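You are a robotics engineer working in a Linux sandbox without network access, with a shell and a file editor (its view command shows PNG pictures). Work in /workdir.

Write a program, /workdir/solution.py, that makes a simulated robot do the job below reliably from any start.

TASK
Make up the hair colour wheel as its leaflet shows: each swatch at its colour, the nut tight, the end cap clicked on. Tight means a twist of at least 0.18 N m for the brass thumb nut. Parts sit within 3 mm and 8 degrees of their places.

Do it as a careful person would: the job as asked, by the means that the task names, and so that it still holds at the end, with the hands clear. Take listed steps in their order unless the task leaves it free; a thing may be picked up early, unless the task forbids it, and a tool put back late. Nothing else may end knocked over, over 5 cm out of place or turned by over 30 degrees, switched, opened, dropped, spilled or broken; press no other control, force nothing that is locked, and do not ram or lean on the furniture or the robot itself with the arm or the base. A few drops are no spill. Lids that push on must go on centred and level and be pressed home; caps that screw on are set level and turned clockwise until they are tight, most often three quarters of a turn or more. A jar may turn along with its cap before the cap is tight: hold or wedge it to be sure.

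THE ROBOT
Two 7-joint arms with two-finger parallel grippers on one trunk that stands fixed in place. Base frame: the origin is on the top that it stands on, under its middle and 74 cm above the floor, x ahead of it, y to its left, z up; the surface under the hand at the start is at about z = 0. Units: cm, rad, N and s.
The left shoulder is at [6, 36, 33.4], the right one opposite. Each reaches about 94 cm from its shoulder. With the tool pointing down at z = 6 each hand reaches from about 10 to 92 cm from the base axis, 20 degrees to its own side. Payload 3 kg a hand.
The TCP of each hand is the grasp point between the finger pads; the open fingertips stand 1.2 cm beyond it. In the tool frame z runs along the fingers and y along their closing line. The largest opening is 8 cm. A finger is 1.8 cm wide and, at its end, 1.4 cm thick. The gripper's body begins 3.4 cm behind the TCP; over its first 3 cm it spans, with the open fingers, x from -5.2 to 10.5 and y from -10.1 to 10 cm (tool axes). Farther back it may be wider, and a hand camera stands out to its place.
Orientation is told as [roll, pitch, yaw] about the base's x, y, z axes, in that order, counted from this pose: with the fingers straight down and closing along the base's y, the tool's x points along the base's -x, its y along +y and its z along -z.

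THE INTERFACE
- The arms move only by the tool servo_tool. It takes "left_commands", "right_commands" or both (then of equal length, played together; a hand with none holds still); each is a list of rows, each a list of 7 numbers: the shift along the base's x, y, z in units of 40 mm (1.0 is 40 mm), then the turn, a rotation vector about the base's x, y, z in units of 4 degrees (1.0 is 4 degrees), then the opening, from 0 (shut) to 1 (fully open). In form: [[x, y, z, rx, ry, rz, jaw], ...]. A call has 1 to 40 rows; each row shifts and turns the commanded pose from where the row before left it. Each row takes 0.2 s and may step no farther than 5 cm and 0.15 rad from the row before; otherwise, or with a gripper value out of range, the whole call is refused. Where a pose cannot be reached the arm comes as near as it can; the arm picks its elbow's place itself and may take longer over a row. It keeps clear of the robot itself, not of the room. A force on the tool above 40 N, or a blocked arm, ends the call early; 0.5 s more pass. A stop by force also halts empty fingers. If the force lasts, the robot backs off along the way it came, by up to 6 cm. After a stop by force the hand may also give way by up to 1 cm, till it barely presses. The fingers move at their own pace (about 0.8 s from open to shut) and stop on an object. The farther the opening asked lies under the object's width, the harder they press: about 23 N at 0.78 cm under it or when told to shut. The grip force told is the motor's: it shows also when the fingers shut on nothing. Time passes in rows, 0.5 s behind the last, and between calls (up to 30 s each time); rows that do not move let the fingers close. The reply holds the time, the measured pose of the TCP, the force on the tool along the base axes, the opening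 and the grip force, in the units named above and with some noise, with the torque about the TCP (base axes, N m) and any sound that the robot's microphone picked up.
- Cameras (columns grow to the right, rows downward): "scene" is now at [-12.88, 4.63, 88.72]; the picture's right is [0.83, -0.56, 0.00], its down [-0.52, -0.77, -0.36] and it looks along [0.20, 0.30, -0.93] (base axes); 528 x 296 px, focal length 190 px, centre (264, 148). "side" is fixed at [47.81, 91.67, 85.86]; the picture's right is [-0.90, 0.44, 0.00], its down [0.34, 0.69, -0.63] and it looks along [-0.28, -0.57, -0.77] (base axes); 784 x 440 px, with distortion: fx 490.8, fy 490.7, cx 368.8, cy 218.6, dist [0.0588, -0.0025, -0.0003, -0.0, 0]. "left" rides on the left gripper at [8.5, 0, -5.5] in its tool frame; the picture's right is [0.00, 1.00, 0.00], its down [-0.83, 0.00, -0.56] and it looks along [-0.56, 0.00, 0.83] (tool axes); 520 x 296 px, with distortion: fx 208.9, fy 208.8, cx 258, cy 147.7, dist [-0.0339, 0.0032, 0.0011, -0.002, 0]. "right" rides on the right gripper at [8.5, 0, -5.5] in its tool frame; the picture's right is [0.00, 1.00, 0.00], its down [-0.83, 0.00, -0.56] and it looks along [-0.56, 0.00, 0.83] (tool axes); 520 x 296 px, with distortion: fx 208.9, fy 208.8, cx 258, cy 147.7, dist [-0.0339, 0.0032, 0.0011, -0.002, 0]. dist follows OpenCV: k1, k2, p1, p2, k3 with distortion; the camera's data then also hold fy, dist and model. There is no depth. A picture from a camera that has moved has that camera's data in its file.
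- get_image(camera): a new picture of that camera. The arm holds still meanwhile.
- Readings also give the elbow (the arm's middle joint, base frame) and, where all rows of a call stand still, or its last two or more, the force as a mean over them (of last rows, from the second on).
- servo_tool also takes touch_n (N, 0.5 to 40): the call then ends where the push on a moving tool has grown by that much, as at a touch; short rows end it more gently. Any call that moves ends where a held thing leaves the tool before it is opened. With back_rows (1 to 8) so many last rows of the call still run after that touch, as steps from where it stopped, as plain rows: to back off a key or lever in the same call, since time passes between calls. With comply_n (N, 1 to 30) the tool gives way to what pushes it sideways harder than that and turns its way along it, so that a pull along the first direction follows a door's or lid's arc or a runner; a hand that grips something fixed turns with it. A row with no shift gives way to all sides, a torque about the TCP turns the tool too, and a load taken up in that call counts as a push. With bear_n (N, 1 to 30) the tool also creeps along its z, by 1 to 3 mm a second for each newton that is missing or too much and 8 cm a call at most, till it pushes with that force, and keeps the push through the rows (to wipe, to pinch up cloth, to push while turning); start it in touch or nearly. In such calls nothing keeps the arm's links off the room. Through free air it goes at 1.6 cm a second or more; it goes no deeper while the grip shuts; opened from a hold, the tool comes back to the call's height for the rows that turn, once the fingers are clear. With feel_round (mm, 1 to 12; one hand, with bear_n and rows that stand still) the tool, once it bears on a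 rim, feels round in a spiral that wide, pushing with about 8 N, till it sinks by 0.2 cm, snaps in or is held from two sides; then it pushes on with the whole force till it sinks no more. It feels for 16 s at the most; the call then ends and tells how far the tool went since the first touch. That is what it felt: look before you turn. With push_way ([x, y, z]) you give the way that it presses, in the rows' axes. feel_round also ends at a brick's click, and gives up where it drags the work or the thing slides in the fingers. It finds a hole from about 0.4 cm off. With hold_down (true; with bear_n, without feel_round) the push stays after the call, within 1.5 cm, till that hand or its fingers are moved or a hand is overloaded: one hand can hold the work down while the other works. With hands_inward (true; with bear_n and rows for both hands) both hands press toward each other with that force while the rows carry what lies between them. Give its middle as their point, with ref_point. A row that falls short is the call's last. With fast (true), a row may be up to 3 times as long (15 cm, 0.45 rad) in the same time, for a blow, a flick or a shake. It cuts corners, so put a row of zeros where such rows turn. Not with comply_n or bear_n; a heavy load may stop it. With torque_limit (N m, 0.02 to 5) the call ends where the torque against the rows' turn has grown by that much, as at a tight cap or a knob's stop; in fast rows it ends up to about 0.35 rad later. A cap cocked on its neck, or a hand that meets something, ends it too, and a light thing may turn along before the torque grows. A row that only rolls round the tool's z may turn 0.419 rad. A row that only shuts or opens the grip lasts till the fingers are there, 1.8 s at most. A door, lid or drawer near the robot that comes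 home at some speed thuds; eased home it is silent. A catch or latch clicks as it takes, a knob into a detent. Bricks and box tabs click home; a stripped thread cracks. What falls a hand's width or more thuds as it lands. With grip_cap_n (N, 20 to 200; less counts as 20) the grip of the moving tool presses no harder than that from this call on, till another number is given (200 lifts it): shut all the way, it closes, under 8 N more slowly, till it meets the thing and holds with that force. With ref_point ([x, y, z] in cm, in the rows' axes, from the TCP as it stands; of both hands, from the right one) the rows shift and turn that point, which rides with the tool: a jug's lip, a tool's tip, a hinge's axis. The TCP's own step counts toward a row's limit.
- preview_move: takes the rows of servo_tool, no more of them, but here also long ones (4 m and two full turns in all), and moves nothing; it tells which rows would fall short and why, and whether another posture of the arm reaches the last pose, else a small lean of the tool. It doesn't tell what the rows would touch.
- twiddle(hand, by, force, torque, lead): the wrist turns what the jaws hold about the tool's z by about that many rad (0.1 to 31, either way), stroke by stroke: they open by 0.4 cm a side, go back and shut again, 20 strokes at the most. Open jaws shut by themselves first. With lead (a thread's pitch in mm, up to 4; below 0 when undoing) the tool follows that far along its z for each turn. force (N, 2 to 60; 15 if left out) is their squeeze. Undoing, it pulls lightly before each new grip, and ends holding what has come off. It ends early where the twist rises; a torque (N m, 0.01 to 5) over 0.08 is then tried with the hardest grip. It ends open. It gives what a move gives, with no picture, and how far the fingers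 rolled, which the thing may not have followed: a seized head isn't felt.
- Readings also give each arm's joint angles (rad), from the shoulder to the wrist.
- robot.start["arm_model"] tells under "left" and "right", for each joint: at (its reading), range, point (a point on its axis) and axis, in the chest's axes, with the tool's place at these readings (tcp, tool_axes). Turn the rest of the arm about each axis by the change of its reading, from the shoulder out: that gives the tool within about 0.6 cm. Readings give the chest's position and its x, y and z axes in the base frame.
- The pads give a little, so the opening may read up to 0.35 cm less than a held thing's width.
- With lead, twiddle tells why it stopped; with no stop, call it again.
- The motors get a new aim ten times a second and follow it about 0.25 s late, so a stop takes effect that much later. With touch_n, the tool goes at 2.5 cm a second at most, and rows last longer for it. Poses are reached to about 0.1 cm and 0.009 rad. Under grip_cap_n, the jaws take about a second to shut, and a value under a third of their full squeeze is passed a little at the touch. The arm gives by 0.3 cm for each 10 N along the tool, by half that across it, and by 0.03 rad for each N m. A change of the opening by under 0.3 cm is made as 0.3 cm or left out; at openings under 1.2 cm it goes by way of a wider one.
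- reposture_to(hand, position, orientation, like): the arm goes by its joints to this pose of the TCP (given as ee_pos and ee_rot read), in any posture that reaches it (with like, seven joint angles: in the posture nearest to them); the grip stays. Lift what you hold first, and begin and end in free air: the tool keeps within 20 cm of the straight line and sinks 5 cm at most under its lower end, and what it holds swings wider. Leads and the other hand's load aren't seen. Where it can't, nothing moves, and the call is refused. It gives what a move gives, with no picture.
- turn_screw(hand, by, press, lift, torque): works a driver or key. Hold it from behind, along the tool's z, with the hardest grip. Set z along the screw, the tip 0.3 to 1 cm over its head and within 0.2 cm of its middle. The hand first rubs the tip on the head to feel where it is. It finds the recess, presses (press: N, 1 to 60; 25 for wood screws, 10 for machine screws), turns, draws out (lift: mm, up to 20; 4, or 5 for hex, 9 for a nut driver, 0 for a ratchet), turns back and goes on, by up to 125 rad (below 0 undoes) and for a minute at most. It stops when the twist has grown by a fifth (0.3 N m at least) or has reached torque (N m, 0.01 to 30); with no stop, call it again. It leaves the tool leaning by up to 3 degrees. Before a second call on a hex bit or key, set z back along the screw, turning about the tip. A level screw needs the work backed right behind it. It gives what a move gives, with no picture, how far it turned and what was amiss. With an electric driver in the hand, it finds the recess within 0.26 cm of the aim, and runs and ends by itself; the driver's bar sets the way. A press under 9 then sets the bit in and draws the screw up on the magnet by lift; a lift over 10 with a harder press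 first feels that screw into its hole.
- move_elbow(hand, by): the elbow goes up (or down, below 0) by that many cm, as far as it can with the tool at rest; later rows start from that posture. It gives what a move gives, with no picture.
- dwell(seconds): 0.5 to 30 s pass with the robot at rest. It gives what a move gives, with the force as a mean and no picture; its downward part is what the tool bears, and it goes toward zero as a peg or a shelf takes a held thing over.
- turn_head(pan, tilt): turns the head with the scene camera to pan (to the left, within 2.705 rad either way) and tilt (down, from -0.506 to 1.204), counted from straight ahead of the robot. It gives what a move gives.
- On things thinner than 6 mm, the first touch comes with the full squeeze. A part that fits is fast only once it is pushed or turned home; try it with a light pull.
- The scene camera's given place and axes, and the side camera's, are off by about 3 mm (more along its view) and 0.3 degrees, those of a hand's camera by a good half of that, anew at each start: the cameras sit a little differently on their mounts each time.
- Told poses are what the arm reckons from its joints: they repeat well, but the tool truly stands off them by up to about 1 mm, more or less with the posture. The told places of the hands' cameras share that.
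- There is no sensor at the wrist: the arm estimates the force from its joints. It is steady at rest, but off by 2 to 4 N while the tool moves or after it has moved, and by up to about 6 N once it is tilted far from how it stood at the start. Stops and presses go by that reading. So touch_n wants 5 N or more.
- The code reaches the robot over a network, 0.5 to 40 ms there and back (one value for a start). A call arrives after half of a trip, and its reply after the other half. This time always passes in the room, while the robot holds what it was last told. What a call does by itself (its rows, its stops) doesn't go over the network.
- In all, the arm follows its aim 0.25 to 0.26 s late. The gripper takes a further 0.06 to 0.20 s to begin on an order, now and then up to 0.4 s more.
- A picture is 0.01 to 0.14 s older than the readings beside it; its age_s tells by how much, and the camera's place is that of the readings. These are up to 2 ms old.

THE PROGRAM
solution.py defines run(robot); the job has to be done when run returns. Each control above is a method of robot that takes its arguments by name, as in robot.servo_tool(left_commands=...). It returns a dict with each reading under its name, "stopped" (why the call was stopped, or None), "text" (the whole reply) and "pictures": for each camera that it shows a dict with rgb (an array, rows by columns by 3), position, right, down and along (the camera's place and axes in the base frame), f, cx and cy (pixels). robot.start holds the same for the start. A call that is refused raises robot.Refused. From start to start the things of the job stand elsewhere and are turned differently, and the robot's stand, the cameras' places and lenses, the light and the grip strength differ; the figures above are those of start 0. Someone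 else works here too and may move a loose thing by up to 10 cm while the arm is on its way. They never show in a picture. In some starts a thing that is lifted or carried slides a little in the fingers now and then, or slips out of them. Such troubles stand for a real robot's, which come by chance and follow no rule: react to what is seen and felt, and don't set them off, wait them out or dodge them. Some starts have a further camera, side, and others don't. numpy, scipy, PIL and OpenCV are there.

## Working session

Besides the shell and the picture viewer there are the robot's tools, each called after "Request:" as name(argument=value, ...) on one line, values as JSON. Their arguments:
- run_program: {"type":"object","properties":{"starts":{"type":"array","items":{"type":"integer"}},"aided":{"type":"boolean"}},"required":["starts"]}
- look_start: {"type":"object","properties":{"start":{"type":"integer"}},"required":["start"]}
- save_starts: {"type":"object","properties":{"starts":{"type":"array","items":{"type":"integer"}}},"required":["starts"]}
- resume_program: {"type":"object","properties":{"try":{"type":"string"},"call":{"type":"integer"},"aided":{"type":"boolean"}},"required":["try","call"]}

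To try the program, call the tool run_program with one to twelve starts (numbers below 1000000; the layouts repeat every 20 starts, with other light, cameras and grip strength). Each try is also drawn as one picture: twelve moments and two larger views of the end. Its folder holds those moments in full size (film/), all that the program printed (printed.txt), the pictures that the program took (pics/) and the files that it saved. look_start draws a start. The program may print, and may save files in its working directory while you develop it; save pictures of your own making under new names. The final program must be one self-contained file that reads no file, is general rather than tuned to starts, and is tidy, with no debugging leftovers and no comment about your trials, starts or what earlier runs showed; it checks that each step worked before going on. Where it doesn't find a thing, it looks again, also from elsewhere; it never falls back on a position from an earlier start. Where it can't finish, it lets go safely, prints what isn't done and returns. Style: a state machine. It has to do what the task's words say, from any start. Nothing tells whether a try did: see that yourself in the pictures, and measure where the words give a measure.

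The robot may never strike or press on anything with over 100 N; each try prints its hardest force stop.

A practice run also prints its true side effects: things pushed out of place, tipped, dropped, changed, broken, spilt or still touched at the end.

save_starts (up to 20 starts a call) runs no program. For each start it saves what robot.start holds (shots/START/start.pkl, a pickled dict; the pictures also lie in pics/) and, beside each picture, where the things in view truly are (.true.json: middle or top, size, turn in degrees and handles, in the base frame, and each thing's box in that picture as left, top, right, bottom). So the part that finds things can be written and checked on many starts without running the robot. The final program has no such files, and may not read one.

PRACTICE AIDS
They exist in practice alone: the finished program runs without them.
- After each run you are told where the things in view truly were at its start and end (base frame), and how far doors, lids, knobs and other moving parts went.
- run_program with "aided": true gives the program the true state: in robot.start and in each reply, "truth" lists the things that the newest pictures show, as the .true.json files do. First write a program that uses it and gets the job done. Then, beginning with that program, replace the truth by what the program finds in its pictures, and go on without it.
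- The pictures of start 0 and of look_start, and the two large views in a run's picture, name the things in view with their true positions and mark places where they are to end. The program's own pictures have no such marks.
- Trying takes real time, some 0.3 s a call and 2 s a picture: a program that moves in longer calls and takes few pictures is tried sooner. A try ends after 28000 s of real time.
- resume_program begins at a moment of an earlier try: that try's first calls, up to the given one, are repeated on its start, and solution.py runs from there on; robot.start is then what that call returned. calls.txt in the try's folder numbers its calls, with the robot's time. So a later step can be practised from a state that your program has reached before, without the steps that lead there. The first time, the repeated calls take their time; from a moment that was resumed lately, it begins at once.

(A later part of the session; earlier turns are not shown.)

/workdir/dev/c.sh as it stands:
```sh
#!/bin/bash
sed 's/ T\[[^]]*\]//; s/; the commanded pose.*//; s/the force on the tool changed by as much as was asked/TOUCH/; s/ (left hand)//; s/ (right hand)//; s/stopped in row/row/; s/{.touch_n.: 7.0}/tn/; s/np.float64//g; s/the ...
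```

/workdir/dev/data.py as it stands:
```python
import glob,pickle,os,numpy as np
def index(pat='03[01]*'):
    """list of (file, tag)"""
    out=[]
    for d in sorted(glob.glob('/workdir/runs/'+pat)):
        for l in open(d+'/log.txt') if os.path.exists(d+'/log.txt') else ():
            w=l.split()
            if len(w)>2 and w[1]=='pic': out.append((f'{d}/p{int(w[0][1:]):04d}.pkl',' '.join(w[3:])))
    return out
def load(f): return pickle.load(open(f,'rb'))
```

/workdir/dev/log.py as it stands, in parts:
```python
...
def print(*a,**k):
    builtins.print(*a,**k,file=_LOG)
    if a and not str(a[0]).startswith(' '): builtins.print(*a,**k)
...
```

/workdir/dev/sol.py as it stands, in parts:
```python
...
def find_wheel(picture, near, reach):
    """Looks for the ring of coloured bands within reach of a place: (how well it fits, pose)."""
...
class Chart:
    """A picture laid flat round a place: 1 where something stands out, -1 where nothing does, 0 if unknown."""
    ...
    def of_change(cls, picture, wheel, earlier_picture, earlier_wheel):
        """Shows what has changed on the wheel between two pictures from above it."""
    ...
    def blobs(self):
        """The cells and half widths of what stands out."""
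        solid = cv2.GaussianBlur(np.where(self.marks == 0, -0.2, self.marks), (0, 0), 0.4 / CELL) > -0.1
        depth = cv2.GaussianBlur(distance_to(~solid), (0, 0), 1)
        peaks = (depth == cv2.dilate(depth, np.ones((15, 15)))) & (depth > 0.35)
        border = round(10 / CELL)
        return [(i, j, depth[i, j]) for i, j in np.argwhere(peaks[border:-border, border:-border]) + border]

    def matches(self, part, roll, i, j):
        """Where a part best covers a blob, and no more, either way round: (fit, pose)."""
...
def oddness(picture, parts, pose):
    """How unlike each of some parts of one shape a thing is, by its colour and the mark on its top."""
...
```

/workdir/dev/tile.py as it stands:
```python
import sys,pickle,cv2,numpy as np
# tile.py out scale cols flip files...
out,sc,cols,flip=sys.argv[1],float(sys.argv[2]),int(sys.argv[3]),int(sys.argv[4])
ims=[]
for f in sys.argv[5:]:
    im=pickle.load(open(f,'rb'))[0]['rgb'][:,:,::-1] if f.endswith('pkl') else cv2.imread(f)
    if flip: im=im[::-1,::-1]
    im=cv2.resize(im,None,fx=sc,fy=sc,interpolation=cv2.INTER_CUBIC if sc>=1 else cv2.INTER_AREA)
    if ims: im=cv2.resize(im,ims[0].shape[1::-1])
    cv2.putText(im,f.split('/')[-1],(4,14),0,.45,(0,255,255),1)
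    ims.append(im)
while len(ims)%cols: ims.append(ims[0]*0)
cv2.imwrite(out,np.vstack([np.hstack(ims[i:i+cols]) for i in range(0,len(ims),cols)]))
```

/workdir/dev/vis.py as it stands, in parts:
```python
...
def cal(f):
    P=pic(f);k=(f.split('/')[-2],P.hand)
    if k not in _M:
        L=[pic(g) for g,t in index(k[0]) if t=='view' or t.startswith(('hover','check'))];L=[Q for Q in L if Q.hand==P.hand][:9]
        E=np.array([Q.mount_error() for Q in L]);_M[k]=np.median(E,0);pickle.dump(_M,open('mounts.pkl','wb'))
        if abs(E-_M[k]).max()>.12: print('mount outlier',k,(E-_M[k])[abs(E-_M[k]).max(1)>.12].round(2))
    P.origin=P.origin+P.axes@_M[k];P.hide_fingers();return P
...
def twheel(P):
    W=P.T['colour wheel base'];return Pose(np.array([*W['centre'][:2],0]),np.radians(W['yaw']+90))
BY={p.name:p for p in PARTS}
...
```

Request:
run_program(starts=[11,12,6,19], aided=true)

```text
start 11: the program ran to its end; ended at 709 s after 383 calls; force stops 1, the hardest at 40 N; side effects: none; picture: runs/041_start11/film.png
truly, at the start (base frame, cm): colour wheel base middle [31.0, 35.5, 3.6], turned -90.0 degrees; black hair swatch middle [27.4, 6.2, 0.8], turned 163.0 degrees; brown hair swatch middle [38.6, 54.3, 0.8], turned 112.0 degrees; red hair swatch middle [37.6, 9.1, 0.8], turned -75.0 degrees; orange hair swatch middle [13.4, 47.9, 0.8], turned -20.0 degrees; gold hair swatch middle [15.4, 8.8, 0.8], turned 86.0 degrees; white hair swatch middle [14.0, 57.2, 0.8], turned -64.0 degrees; grey hair swatch middle [15.8, 17.1, 0.8], turned -115.0 degrees; blue hair swatch middle [22.0, 64.3, 0.8], turned -100.0 degrees; green hair swatch middle [28.0, 52.5, 0.8], turned -76.0 degrees; purple hair swatch middle [33.9, 17.8, 0.8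], turned 8.0 degrees; spacer sleeve middle [32.2, 69.7, 0.8], turned 88.0 degrees; clamp disc middle [43.6, -7.8, 0.8], turned -130.0 degrees; brass thumb nut middle [16.0, -7.1, 0.7], turned 132.0 degrees; pink end cap middle [14.6, 77.8, 0.9], turned -4.0 degrees; wheel leaflet middle [57.8, 33.5, 13.3], turned -90.0 degrees
truly, at the end (base frame, cm): colour wheel base middle [31.0, 35.5, 3.6], turned -90.0 degrees; black hair swatch middle [38.7, 35.5, 2.4], turned -90.0 degrees; brown hair swatch middle [37.2, 31.0, 2.4], turned -126.0 degrees; red hair swatch middle [21.3, 22.3, 0.8], turned 77.0 degrees; orange hair swatch middle [13.4, 47.9, 0.8], turned -20.0 degrees; gold hair swatch middle [15.4, 8.8, 0.8], turned 86.0 degrees; white hair swatch middle [14.0, 57.2, 0.8], turned -64.0 degrees; grey hair swatch middle [15.8, 17.1, 0.8], turned -115.0 degrees; blue hair swatch middle [22.0, 64.3, 0.8], turned -100.0 degrees; green hair swatch middle [28.0, 52.5, 0.8], turned -76.0 degrees; purple hair swatch middle [33.3, 17.5, 0.8], turned 8.0 degrees; spacer sleeve middle [31.0, 35.5, 2.4], turned 102.0 degrees; clamp disc middle [43.6, -7.8, 0.8], turned -130.0 degrees; brass thumb nut middle [16.0, -7.1, 0.7], turned 132.0 degrees; pink end cap middle [14.6, 77.8, 0.9], turned -4.0 degrees
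sleeve: DROPPED
!! missee 96 black [27.5  6.1  0. ] [  2.1   0.  176.5   0.    1. ]
!! see 115 sleeve n3 r0 [25.9 14.5  0. ] f0.27 e6.7,0.0 t180
sleeve: it is not where it seemed to be
brown: DROPPED
red: DROPPED
!! onwheel 311 red [31.6, 20.9, 1.1] [  1.    1.3 178.    0.   19. ]
red: the left hand is held up
red: the left hand is held up
red: the left hand is held up
red: the left hand is held up
red: the left hand is held up
red: the left hand is held up
red: the left hand is held up
red: the left hand is held up
red: the left hand is held up
red: the left hand is held up
red: the left hand is held up
red: the left hand is held up
red: the left hand is held up
red: the left hand is held up
red: the left hand is held up
red: the left hand is held up
red: the left hand is held up
Not done: red, orange, gold, white, grey, blue, green, purple, disc, nut, cap
!! real 377 sim 708.7

start 12: the program ran to its end; ended at 2059 s after 1041 calls; force stops 0; side effects: none; picture: runs/041_start12/film.png
truly, at the start (base frame, cm): colour wheel base middle [31.0, 25.5, 3.6], turned -90.0 degrees; black hair swatch middle [23.1, 9.0, 0.8], turned 98.0 degrees; brown hair swatch middle [29.0, 54.3, 0.8], turned -82.0 degrees; red hair swatch middle [30.9, -1.0, 0.8], turned -115.0 degrees; orange hair swatch middle [30.2, 43.5, 0.8], turned -103.0 degrees; gold hair swatch middle [16.1, -5.3, 0.8], turned -5.0 degrees; white hair swatch middle [22.2, 60.8, 0.8], turned 134.0 degrees; grey hair swatch middle [11.6, 10.3, 0.8], turned 162.0 degrees; blue hair swatch middle [14.3, 46.2, 0.8], turned -134.0 degrees; green hair swatch middle [40.2, 56.4, 0.8], turned -10.0 degrees; purple hair swatch middle [36.5, 9.0, 0.8], turned 82.0 degrees; spacer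 sleeve middle [39.8, 47.9, 0.8], turned -85.0 degrees; clamp disc middle [42.3, -12.1, 0.8], turned -173.0 degrees; brass thumb nut middle [24.9, -12.3, 0.7], turned -45.0 degrees; pink end cap middle [45.6, 67.8, 0.9], turned 8.0 degrees; wheel leaflet middle [58.2, 23.3, 13.3], turned -91.0 degrees
truly, at the end (base frame, cm): colour wheel base middle [31.0, 25.5, 3.6], turned -90.0 degrees; black hair swatch middle [38.7, 25.5, 2.4], turned -90.0 degrees; brown hair swatch middle [37.3, 21.0, 2.4], turned -124.0 degrees; red hair swatch middle [33.4, 18.2, 2.4], turned -162.0 degrees; orange hair swatch middle [28.6, 18.2, 2.4], turned 162.0 degrees; gold hair swatch middle [24.8, 21.0, 2.4], turned 126.0 degrees; white hair swatch middle [23.3, 25.4, 2.4], turned 90.0 degrees; grey hair swatch middle [24.7, 30.0, 2.4], turned 54.0 degrees; blue hair swatch middle [28.6, 32.8, 2.4], turned 18.0 degrees; green hair swatch middle [33.4, 32.9, 2.4], turned -18.0 degrees; purple hair swatch middle [37.2, 30.0, 2.4], turned -54.0 degrees; spacer sleeve middle [31.0, 25.5, 2.4], turned 102.0 degrees; clamp disc middle [31.0, 25.6, 4.0], turned 107.0 degrees; brass thumb nut middle [31.0, 25.5, 5.5], turned -133.0 degrees; pink end cap middle [27.4, 27.7, 4.5], turned 152.0 degrees
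sleeve: DROPPED
sleeve: it has moved
!! sits 133 sleeve True [ 0.2  -0.11 -0.14] 0.31
black: DROPPED
orange: DROPPED
gold: it is not in the fingers, which stand 0.0 cm apart
gold: DROPPED
grey: DROPPED
!! missee 519 grey [18.1 17.8  0. ] [ 2.  -1.1 41.8  1.  22. ]
!! see 528 grey n3 r3 [18.6 17.6 -0. ] f0.21 e1.7,-1.1 t22 WRONG
grey: it is not where it seemed to be
!! see 547 grey n3 r3 [18.8 17.4  0. ] f0.39 e0.9,-1.1 t22 WRONG
!! see 550 grey n1 r3 [18.4 17.2  0. ] f0.38 e1.0,-1.1 t22 WRONG
blue: it is not in the fingers, which stand 0.0 cm apart
purple: DROPPED
disc: DROPPED
!! onwheel 800 disc [32.0, 11.5, 2.0] [ 1.2  0.4  0.   0.  15. ]
nut: DROPPED
nut: it has moved
cap: DROPPED
!! see 1013 cap n3 r0 [46.8 51.3  0. ] f0.53 e0.2,-0.1 t131 WRONG
!! see 1016 cap n1 r0 [46.7 51.   0. ] f0.45 e0.4,-0.1 t131 WRONG
cap: it does not click on
Not done: cap
!! real 1131 sim 2058.8

start 6: the program ran to its end; ended at 469 s after 249 calls; force stops 0; side effects: none; picture: runs/041_start6/film.png
truly, at the start (base frame, cm): colour wheel base middle [23.3, 18.2, 3.6], turned -89.0 degrees; black hair swatch middle [21.8, -0.1, 0.8], turned -112.0 degrees; brown hair swatch middle [33.1, 38.0, 0.8], turned -18.0 degrees; red hair swatch middle [45.3, -8.7, 0.8], turned -114.0 degrees; orange hair swatch middle [17.5, 38.4, 0.8], turned 6.0 degrees; gold hair swatch middle [27.8, -16.4, 0.8], turned 27.0 degrees; white hair swatch middle [22.6, 50.5, 0.8], turned -107.0 degrees; grey hair swatch middle [13.1, -1.1, 0.8], turned 125.0 degrees; blue hair swatch middle [23.2, 39.4, 0.8], turned -155.0 degrees; green hair swatch middle [36.1, 49.4, 0.8], turned 113.0 degrees; purple hair swatch middle [33.5, 0.5, 0.8], turned -113.0 degrees; spacer sleeve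 middle [14.2, 45.9, 0.8], turned -32.0 degrees; clamp disc middle [47.0, -20.4, 0.8], turned -24.0 degrees; brass thumb nut middle [8.0, -21.2, 0.7], turned 138.0 degrees; pink end cap middle [43.9, 51.0, 0.9], turned 164.0 degrees; wheel leaflet middle [52.2, 17.5, 13.3], turned -85.0 degrees
truly, at the end (base frame, cm): colour wheel base middle [23.2, 18.2, 3.6], turned -89.0 degrees; black hair swatch middle [40.7, 29.8, 1.0], turned -88.0 degrees; brown hair swatch middle [33.1, 38.0, 0.8], turned -18.0 degrees; red hair swatch middle [45.3, -8.7, 0.8], turned -114.0 degrees; orange hair swatch middle [17.5, 38.4, 0.8], turned 6.0 degrees; gold hair swatch middle [27.8, -16.4, 0.8], turned 27.0 degrees; white hair swatch middle [22.6, 50.5, 0.8], turned -107.0 degrees; grey hair swatch middle [13.1, -1.1, 0.8], turned 125.0 degrees; blue hair swatch middle [23.2, 39.4, 0.8], turned -155.0 degrees; green hair swatch middle [36.1, 49.4, 0.8], turned 113.0 degrees; purple hair swatch middle [33.5, 0.5, 0.8], turned -113.0 degrees; spacer sleeve middle [23.3, 18.2, 2.4], turned -71.0 degrees; clamp disc middle [47.0, -20.4, 0.8], turned -24.0 degrees; brass thumb nut middle [8.0, -21.2, 0.7], turned 138.0 degrees; pink end cap middle [43.9, 51.0, 0.9], turned 164.0 degrees
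sleeve: it has moved
!! sits 85 sleeve True [ 0.02  0.07 -0.03] 0.31
black: DROPPED
!! see 126 black n1 r1 [40.7 29.5  0. ] f0.42 e0.7,0.0 t90
!! see 198 black n3 r0 [40.7 32.1  0. ] f0.29 e1.6,-0.2 t113 WRONG
!! see 202 black n1 r0 [41.1 32.   0. ] f0.25 e1.8,-0.2 t113 WRONG
black: the right hand is held up
black: the right hand is held up
black: the right hand is held up
black: the right hand is held up
black: the right hand is held up
black: the right hand is held up
black: the right hand is held up
black: the right hand is held up
black: the right hand is held up
black: the right hand is held up
black: the right hand is held up
black: the right hand is held up
black: the right hand is held up
Not done: black, brown, red, orange, gold, white, grey, blue, green, purple, disc, nut, cap
!! real 255 sim 469.4

start 19: the program ran to its end; ended at 1120 s after 575 calls; force stops 2, the hardest at 40 N; side effects: none; picture: runs/041_start19/film.png
truly, at the start (base frame, cm): colour wheel base middle [33.1, 35.0, 3.6], turned -92.0 degrees; black hair swatch middle [13.5, 16.9, 0.8], turned -95.0 degrees; brown hair swatch middle [41.5, 53.1, 0.8], turned -71.0 degrees; red hair swatch middle [42.4, 16.3, 0.8], turned 104.0 degrees; orange hair swatch middle [28.9, 55.5, 0.8], turned 97.0 degrees; gold hair swatch middle [19.7, 2.0, 0.8], turned -82.0 degrees; white hair swatch middle [14.3, 75.7, 0.8], turned 3.0 degrees; grey hair swatch middle [14.7, 25.9, 0.8], turned -57.0 degrees; blue hair swatch middle [19.5, 65.5, 0.8], turned -32.0 degrees; green hair swatch middle [26.1, 66.6, 0.8], turned 169.0 degrees; purple hair swatch middle [33.2, 12.4, 0.8], turned -21.0 degrees; spacer sleeve middle [14.6, 50.2, 0.8], turned 175.0 degrees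; clamp disc middle [49.4, -0.6, 0.8], turned 1.0 degrees; brass thumb nut middle [15.9, 8.8, 0.7], turned -128.0 degrees; pink end cap middle [20.4, 73.8, 0.9], turned -174.0 degrees; wheel leaflet middle [59.4, 37.2, 13.3], turned -91.0 degrees
truly, at the end (base frame, cm): colour wheel base middle [33.1, 35.0, 3.6], turned -92.0 degrees; black hair swatch middle [40.8, 34.7, 2.4], turned -92.0 degrees; brown hair swatch middle [39.1, 30.3, 2.4], turned -128.0 degrees; red hair swatch middle [35.1, 27.6, 2.4], turned -164.0 degrees; orange hair swatch middle [30.9, 43.9, 2.4], turned -93.0 degrees; gold hair swatch middle [19.7, 2.0, 0.8], turned -82.0 degrees; white hair swatch middle [29.0, 61.9, 0.8], turned 90.0 degrees; grey hair swatch middle [14.7, 25.9, 0.8], turned -57.0 degrees; blue hair swatch middle [19.5, 65.5, 0.8], turned -32.0 degrees; green hair swatch middle [25.5, 67.1, 0.8], turned 168.0 degrees; purple hair swatch middle [33.2, 12.4, 0.8], turned -21.0 degrees; spacer sleeve middle [33.1, 35.0, 2.4], turned 62.0 degrees; clamp disc middle [49.4, -0.6, 0.8], turned 1.0 degrees; brass thumb nut middle [15.9, 8.8, 0.7], turned -128.0 degrees; pink end cap middle [20.4, 73.8, 0.9], turned -174.0 degrees
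sleeve: the left arm was stopped on its way (stopped (left hand): the held thing left the tool; the commanded pose is now the measured one)
sleeve: DROPPED
!! missee 84 sleeve [14.6 72.8  0. ] [40.1 -1.3  0.   1.   0. ]
!! see 90 sleeve n3 r1 [14.4 73.3  0. ] f0.38 e40.6,-1.3 t0 WRONG
!! see 94 sleeve n1 r1 [14.5 72.8  0. ] f0.48 e40.2,-1.3 t0 WRONG
!! see 114 sleeve n3 r1 [31.2 61.9  0. ] f0.36 e24.8,-1.3 t0 WRONG
!! see 118 sleeve n1 r1 [31.4 62.   0. ] f0.55 e24.9,-1.3 t0 WRONG
sleeve: the fingers met something on their way down
!! sits 204 sleeve True [ 0.12  0.05 -0.01] 0.31
black: DROPPED
!! missee 226 black [45.9 42.6  0. ] [ 1.  -1.  34.3  1.  20. ]
!! see 234 black n3 r0 [41.2 44.1  0. ] f0.36 e1.0,-1.2 t20
!! see 238 black n1 r0 [41.2 44.1  0. ] f0.34 e1.0,-1.2 t20
!! see 244 black n1 r0 [44.8 51.5  0. ] f-0.15 e6.4,-1.3 t90 WRONG
black: it is not where it seemed to be
!! see 264 black n1 r3 [47.1 43.6  0. ] f0.36 e0.6,-1.1 t90
orange: DROPPED
!! onwheel 394 orange [30.9, 43.9, 2.4] None
!! see 433 orange n3 r1 [37.1 31.9  0.9] f0.17 e14.7,-0.4 t1 WRONG
orange: it is not where it seemed to be
!! onwheel 440 orange [30.9, 43.9, 2.4] None
!! see 479 orange n3 r3 [36.7 31.7  1.6] f0.22 e13.8,0.2 t1 WRONG
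orange: it is not where it seemed to be
!! onwheel 486 orange [30.9, 43.9, 2.4] None
!! see 525 orange n3 r1 [36.4 31.8  1. ] f0.17 e14.9,-0.3 t1 WRONG
orange: it is not where it seemed to be
!! onwheel 532 orange [30.9, 43.9, 2.4] None
!! see 571 orange n3 r1 [32.  23.7  1.5] f0.16 e18.7,0.1 t1 WRONG
orange: it is not where it seemed to be
Not done: orange, gold, white, grey, blue, green, purple, disc, nut, cap
!! real 666 sim 1120.2
```

```bash
cd /workdir/runs; grep -m1 -B16 'held up' 041_start11/log.txt | ../dev/c.sh q 290;  grep -m1 -B14 'held up' 041_start6/log.txt | ../dev/c.sh q 290; grep 'pic.*over' 041_start19/log.txt | tail -7; python ../dev/tile.py ../a.png 1.5 2 0 041_start19/p0$(grep 'pic.*over-check' 041_start19/log.txt | tail -1 | awk '{print substr($1,2)}').pkl 041_start19/p0$(grep 'pic.*over-search' 041_start19/log.txt | tail -1 | awk '{print substr($1,2)}').pkl 041_start6/p0202.pkl 041_start12/p1013.pkl
```

```text
  #318 t639.2 repos r  p[59.05,-23.77,39.29] r[-0.024,-0.166,0.038] F[0.2,0.7,-0.7] g8.0 q[-0.3,-0.2,0.5,2.1,0.0,1.0,0.2] dq 0.03 
  #319 t640.9 repos r  p[44.42,-67.64,41.1] r[-0.068,-0.054,-0.386] F[0.4,0.7,-0.2] g8.0 q[-0.9,-0.2,0.2,2.1,0.0,1.2,-0.3] dq 0.04 
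  #320 t642.8 repos r  p[4.58,-80.69,42.51] r[0.009,0.0,-0.796] F[0.0,1.6,0.7] g8.0 q[-1.6,-0.4,0.0,2.2,0.0,1.3,-0.8] dq 0.02 
  #321 t643.7 servo l  p[4.75,80.67,42.46] r[-0.004,0.007,0.801] F[0.9,-0.3,-0.6] g0.0 q[-1.6,-0.4,0.0,2.2,0.0,1.3,-0.8] 
  #322 t645.9 repos l  p[41.8,59.28,22.63] r[0.005,0.112,0.147] F[1.6,-0.4,0.1] g0.0 q[-0.8,-0.2,0.2,2.5,-0.0,0.9,-0.4] dq 0.03 
  #323 t648.0 repos l  p[34.37,20.95,7.85] r[0.002,0.178,-0.52] F[3.0,-2.0,0.8] g0.0 q[0.1,0.0,0.4,2.8,-0.1,0.4,0.0] dq 0.02 
     PLAN red left [137.  10.   0.] drag [22.8 21.3  0. ] room 0.52
  #324 pic left hover red
     TRUE hover red [31.6, 20.9, 1.1] 102.0 19 [-0.2, 2.3]
     SEE 324 red n1 r0 [33.7 21.4  0. ] f0.62 e0.1,-0.3 t19
  #326 t650.7 servo l tn p[34.02,21.24,4.2] r[-0.002,0.171,-0.47] F[-0.1,-1.2,1.1] g0.0 q[0.1,0.2,0.3,2.8,-0.2,0.3,0.2] 
  #327 t653.8 servo l tn p[34.02,21.28,3.37] r[-0.002,0.171,-0.47] F[0.5,-1.0,1.3] g0.0 q[0.1,0.2,0.3,2.8,-0.3,0.3,0.2] row 13: TOUCH
  #328 t662.3 servo l {'bear_n': 6,'push_way': [-0.0,-0.0,-1.0]} p[22.75,21.33,2.96] r[0.007,0.177,-0.956] F[0.9,-1.0,5.6] g0.0 q[0.3,0.1,0.2,3.1,-0.8,0.2,0.3] 
  #329 t663.0 servo l  p[22.75,21.32,2.97] r[0.005,0.178,-0.956] F[1.5,-1.0,2.0] g0.0 q[0.3,0.1,0.2,3.1,-0.8,0.2,0.3] left hand out of reach,approached as far as the arm can: row 1 (row 1: joint 4 at its end (1 is at the shoulder); short by 1.5 cm and 0.0 rad)
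  #330 t663.7 servo l  p[22.76,21.32,2.97] r[0.005,0.178,-0.956] F[1.4,-1.1,1.5] g0.0 q[0.3,0.1,0.2,3.1,-0.8,0.2,0.3] left hand out of reach,approached as far as the arm can: row 1 (row 1: joint 4 at its end (1 is at the shoulder); short by 1.7 cm and 0.0 rad)
  #331 t664.4 servo l  p[22.76,21.32,2.97] r[0.005,0.178,-0.956] F[1.7,-1.0,1.2] g0.0 q[0.3,0.1,0.2,3.1,-0.8,0.2,0.3] left hand out of reach,approached as far as the arm can: row 1 (row 1: joint 4 at its end (1 is at the shoulder); short by 1.7 cm and 0.0 rad)
red: the left hand is held up
!! see 198 black n3 r0 [40.7 32.1  0. ] f0.29 e1.6,-0.2 t113 WRONG
  #199 t413.4 servo r  p[36.94,31.9,7.79] r[0.0,0.002,-2.095] F[0.1,-0.4,-0.8] g0.0 q[1.1,0.9,0.1,1.3,-0.1,0.9,-3.0] 
  #200 t414.9 repos r  p[46.22,35.85,31.55] r[-0.068,0.716,-2.566] F[1.0,-2.1,-1.3] g0.0 q[1.4,0.7,-0.4,1.5,-0.2,0.4,-2.5] dq 0.07 
  #201 t417.0 repos r  p[38.04,31.61,7.3] r[-0.002,0.698,-2.967] F[1.2,-2.3,1.5] g0.0 q[1.6,0.9,-0.5,1.6,-0.6,0.4,-1.5] dq 0.04 
     PLAN black right [-832.   40.    0.] drag [29.7 32.1  0. ] room 3.2
  #202 pic right hover black
     TRUE hover black [40.3, 29.7, 1.0] -5.0 113 [-0.5, 2.5]
!! see 202 black n1 r0 [41.1 32.   0. ] f0.25 e1.8,-0.2 t113 WRONG
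  #204 t419.7 servo r tn p[39.98,31.85,4.08] r[0.002,0.694,-3.053] F[1.7,-1.9,0.9] g0.0 q[1.5,1.1,-0.5,1.4,-0.5,0.5,-1.5] 
  #205 t422.9 servo r tn p[40.48,31.89,3.31] r[0.002,0.694,-3.051] F[0.5,-1.1,0.9] g0.0 q[1.5,1.1,-0.5,1.4,-0.5,0.5,-1.5] row 13: TOUCH
  #206 t431.5 servo r {'bear_n': 6,'push_way': [-0.0,-0.0,-1.0]} p[29.31,31.9,1.49] r[0.0,0.7,-2.531] F[5.8,-2.5,4.7] g0.0 q[1.7,1.0,-0.6,1.7,-0.8,0.0,-1.4] right hand out of reach,approached as far as the arm can: row 40 (row 40: the arm would meet the robot's body; short by 0.1 cm and 0.
  #207 t432.4 servo r  p[29.27,31.89,1.54] r[0.0,0.698,-2.531] F[2.7,-3.0,0.7] g0.0 q[1.7,1.0,-0.6,1.7,-0.8,0.0,-1.4] right hand out of reach,approached as far as the arm can: row 1 (row 1: the arm would meet the robot's body; short by 1.4 cm and 0.0 rad)
  #208 t433.1 servo r  p[29.28,31.89,1.58] r[0.0,0.699,-2.532] F[2.7,-3.0,0.6] g0.0 q[1.7,1.0,-0.6,1.7,-0.8,0.0,-1.4] right hand out of reach,approached as far as the arm can: row 1 (row 1: the arm would meet the robot's body; short by 1.5 cm and 0.0 rad)
  #209 t433.9 servo r  p[29.29,31.88,1.57] r[0.0,0.699,-2.532] F[2.6,-3.1,0.6] g0.0 q[1.7,1.0,-0.6,1.7,-0.8,0.0,-1.4] right hand out of reach,approached as far as the arm can: row 1 (row 1: the arm would meet the robot's body; short by 1.5 cm and 0.0 rad)
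black: the right hand is held up
  #354 pic left hover red
  #372 pic left over-check red
  #376 pic left hover orange
  #390 pic left over-search orange
  #436 pic left over-search orange
  #482 pic left over-search orange
  #528 pic left over-search orange
```

View /workdir/a.png

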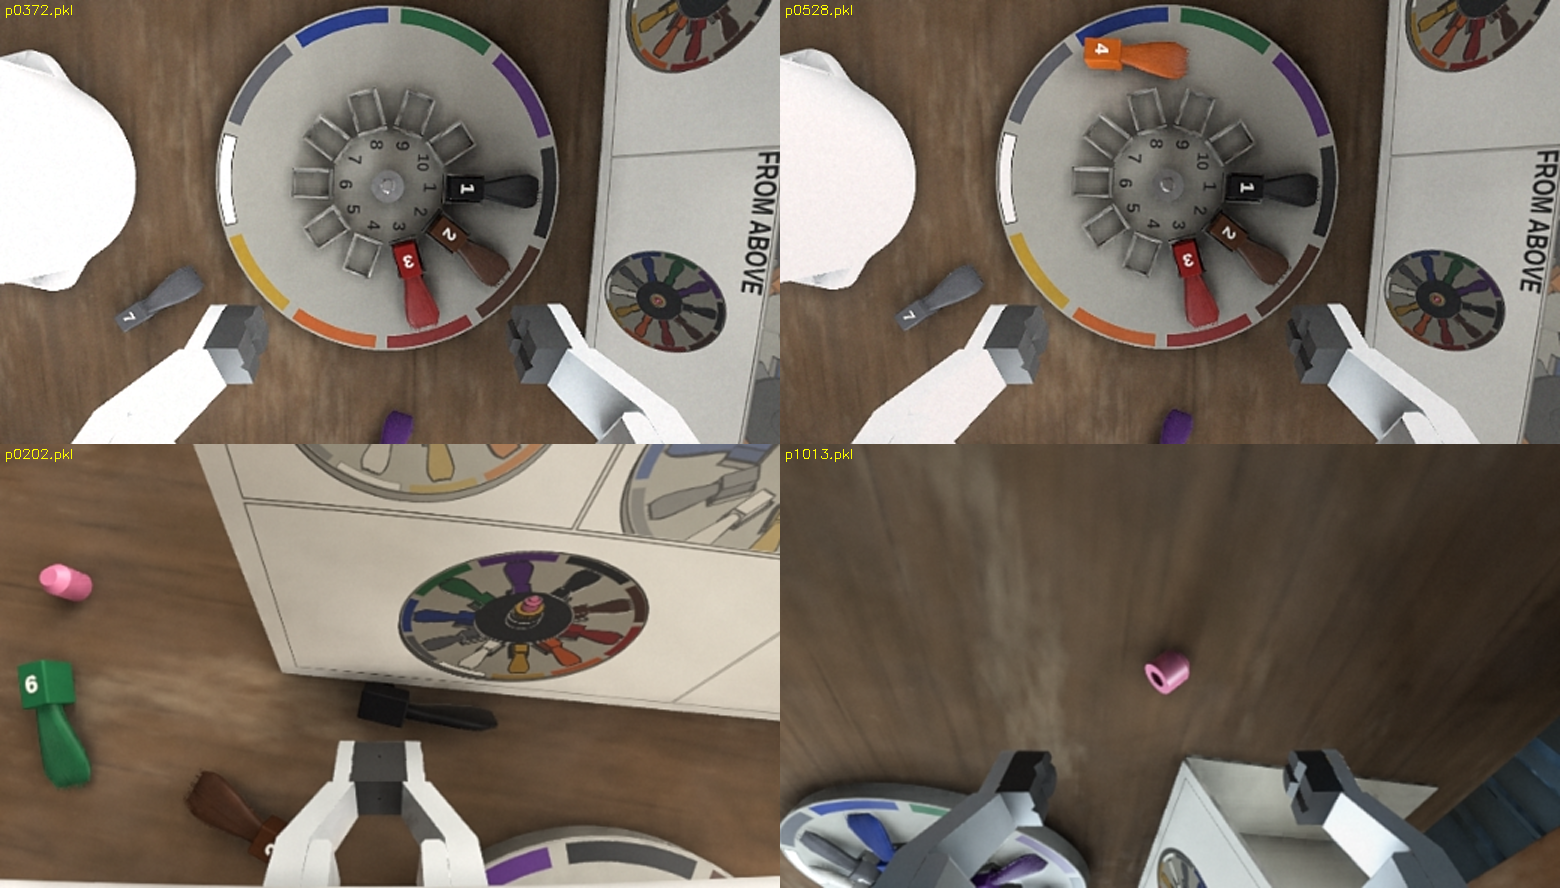

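```bash
cd /workdir/dev; cat > s6.py <<'E'
from vis import *
B=cal('/workdir/runs/041_start19/p0372.pkl');P=cal('/workdir/runs/041_start19/p0528.pkl')
W=find_wheel(P,twheel(P).place,3)[1];WB=find_wheel(B,twheel(B).place,3)[1]
C=Chart.of_change(P,W,B,WB);print(C.blobs())
for i,j,d in C.blobs():
    for r in range(4):
        for fit,q in C.matches(BY['orange'],r,i,j): print(r,round(fit,2),q,oddness(P,[BY['orange']],q))
cv2.imwrite('/workdir/a.png',np.hstack([cv2.resize((C.marks*127+128).astype(np.uint8),(500,500))[...,None].repeat(3,2),cv2.resize(np.clip(P.hues*150+128,0,255).astype(np.uint8),(880,500))]))
E
timeout 100 python s6.py; grep -v '^  #' ../runs/041_start6/log.txt | grep -A32 'black: DROPPED' | grep -v 'TRUE \(search\|over\)' | uniq | cut -c1-130
```

```text
[(np.int64(113), np.int64(170), np.float32(2.547468)), (np.int64(124), np.int64(125), np.float32(0.68778235)), (np.int64(126), np.int64(140), np.float32(0.8503942))]
0 0.47 Pose(place=array([28.863, 43.7  ,  1.6  ]), yaw=np.float64(0.0), roll=0) [0.297]
0 0.42 Pose(place=array([33.029, 43.318,  1.6  ]), yaw=np.float64(2.9670597283903604), roll=0) [0.255]
1 0.44 Pose(place=array([33.029, 43.518,  1.6  ]), yaw=np.float64(2.9670597283903604), roll=1) [0.207]
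1 0.38 Pose(place=array([28.795, 44.052,  1.6  ]), yaw=np.float64(5.934119456780721), roll=1) [0.328]
2 0.49 Pose(place=array([28.863, 43.7  ,  1.6  ]), yaw=np.float64(0.0), roll=2) [0.341]
2 0.46 Pose(place=array([33.029, 43.318,  1.6  ]), yaw=np.float64(2.9670597283903604), roll=2) [0.22]
3 0.41 Pose(place=array([32.862, 43.3  ,  1.6  ]), yaw=np.float64(3.141592653589793), roll=3) [0.217]
3 0.36 Pose(place=array([28.863, 43.9  ,  1.6  ]), yaw=np.float64(0.0), roll=3) [0.338]
0 0.43 Pose(place=array([32.68 , 33.933,  1.6  ]), yaw=np.float64(1.3962634015954636), roll=0) [0.655]
0 0.37 Pose(place=array([33.445, 38.067,  1.6  ]), yaw=np.float64(4.537856055185257), roll=0) [0.714]
1 0.43 Pose(place=array([33.263, 37.9  ,  1.6  ]), yaw=np.float64(4.71238898038469), roll=1) [0.669]
1 0.38 Pose(place=array([32.88 , 34.333,  1.6  ]), yaw=np.float64(1.3962634015954636), roll=1) [0.674]
2 0.43 Pose(place=array([32.68 , 33.933,  1.6  ]), yaw=np.float64(1.3962634015954636), roll=2) [0.689]
2 0.37 Pose(place=array([33.263, 38.1  ,  1.6  ]), yaw=np.float64(4.71238898038469), roll=2) [0.712]
3 0.44 Pose(place=array([33.263, 37.9  ,  1.6  ]), yaw=np.float64(4.71238898038469), roll=3) [0.669]
3 0.39 Pose(place=array([33.08 , 35.533,  1.6  ]), yaw=np.float64(1.3962634015954636), roll=3) [0.663]
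0 0.45 Pose(place=array([32.68 , 33.933,  1.6  ]), yaw=np.float64(1.3962634015954636), roll=0) [0.655]
0 0.37 Pose(place=array([33.262, 38.1  ,  1.6  ]), yaw=np.float64(4.71238898038469), roll=0) [0.73]
1 0.42 Pose(place=array([33.262, 37.9  ,  1.6  ]), yaw=np.float64(4.71238898038469), roll=1) [0.669]
1 0.39 Pose(place=array([33.062, 34.9  ,  1.6  ]), yaw=np.float64(1.5707963267948966), roll=1) [0.699]
2 0.43 Pose(place=array([32.68 , 33.933,  1.6  ]), yaw=np.float64(1.3962634015954636), roll=2) [0.689]
2 0.37 Pose(place=array([33.645, 39.867,  1.6  ]), yaw=np.float64(4.537856055185257), roll=2) [0.727]
3 0.43 Pose(place=array([33.262, 37.9  ,  1.6  ]), yaw=np.float64(4.71238898038469), roll=3) [0.669]
3 0.39 Pose(place=array([33.08 , 35.533,  1.6  ]), yaw=np.float64(1.3962634015954636), roll=3) [0.663]
black: DROPPED
     SITS 105 black False [ 0.4 -0.1  0. ] 0.09
     TRUE examine black [40.3, 27.3, 1.0] -91.0 90 [-0.5, 2.6]
     SEE 119 black n3 r1 [40.5 29.5  0. ] f0.49 e0.1,0.0 t90
     PLAN black right [-78.  40.   0.] drag [37.4 32.1  0. ] room 3.32
     TRUE hover black [40.3, 27.3, 1.0] -91.0 90 [-0.5, 2.6]
!! see 126 black n1 r1 [40.7 29.5  0. ] f0.42 e0.7,0.0 t90
     TRUE examine black [40.4, 28.4, 1.0] -95.0 90 [-0.5, 2.6]
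     SEE 141 black n3 r1 [40.6 30.6  0. ] f0.54 e0.0,0.0 t90
     PLAN black right [-76.  40.   0.] drag [37.5 33.2  0. ] room 3.32
     TRUE hover black [40.4, 28.4, 1.0] -95.0 90 [-0.5, 2.6]
     SEE 145 black n1 r1 [40.6 30.7  0. ] f0.48 e0.1,0.0 t90
     TRUE examine black [40.5, 29.2, 1.0] -92.0 90 [-0.5, 2.6]
     SEE 160 black n3 r1 [40.6 31.4  0. ] f0.53 e0.0,0.0 t90
     PLAN black right [-438.   40.    0.] drag [36.8 32.7  0. ] room 3.32
     TRUE hover black [40.5, 29.2, 1.0] -92.0 90 [-0.5, 2.6]
     SEE 164 black n1 r1 [40.7 31.4  0. ] f0.50 e0.1,0.0 t90
     TRUE examine black [40.6, 29.4, 1.0] -90.0 90 [-0.5, 2.6]
     SEE 179 black n3 r1 [40.7 31.6  0. ] f0.54 e0.1,0.0 t90
     PLAN black right [-799.   40.    0.] drag [37. 33.  0.] room 3.32
     TRUE hover black [40.6, 29.4, 1.0] -90.0 90 [-0.5, 2.6]
     SEE 183 black n1 r1 [40.7 31.7  0. ] f0.49 e0.3,0.0 t90
```

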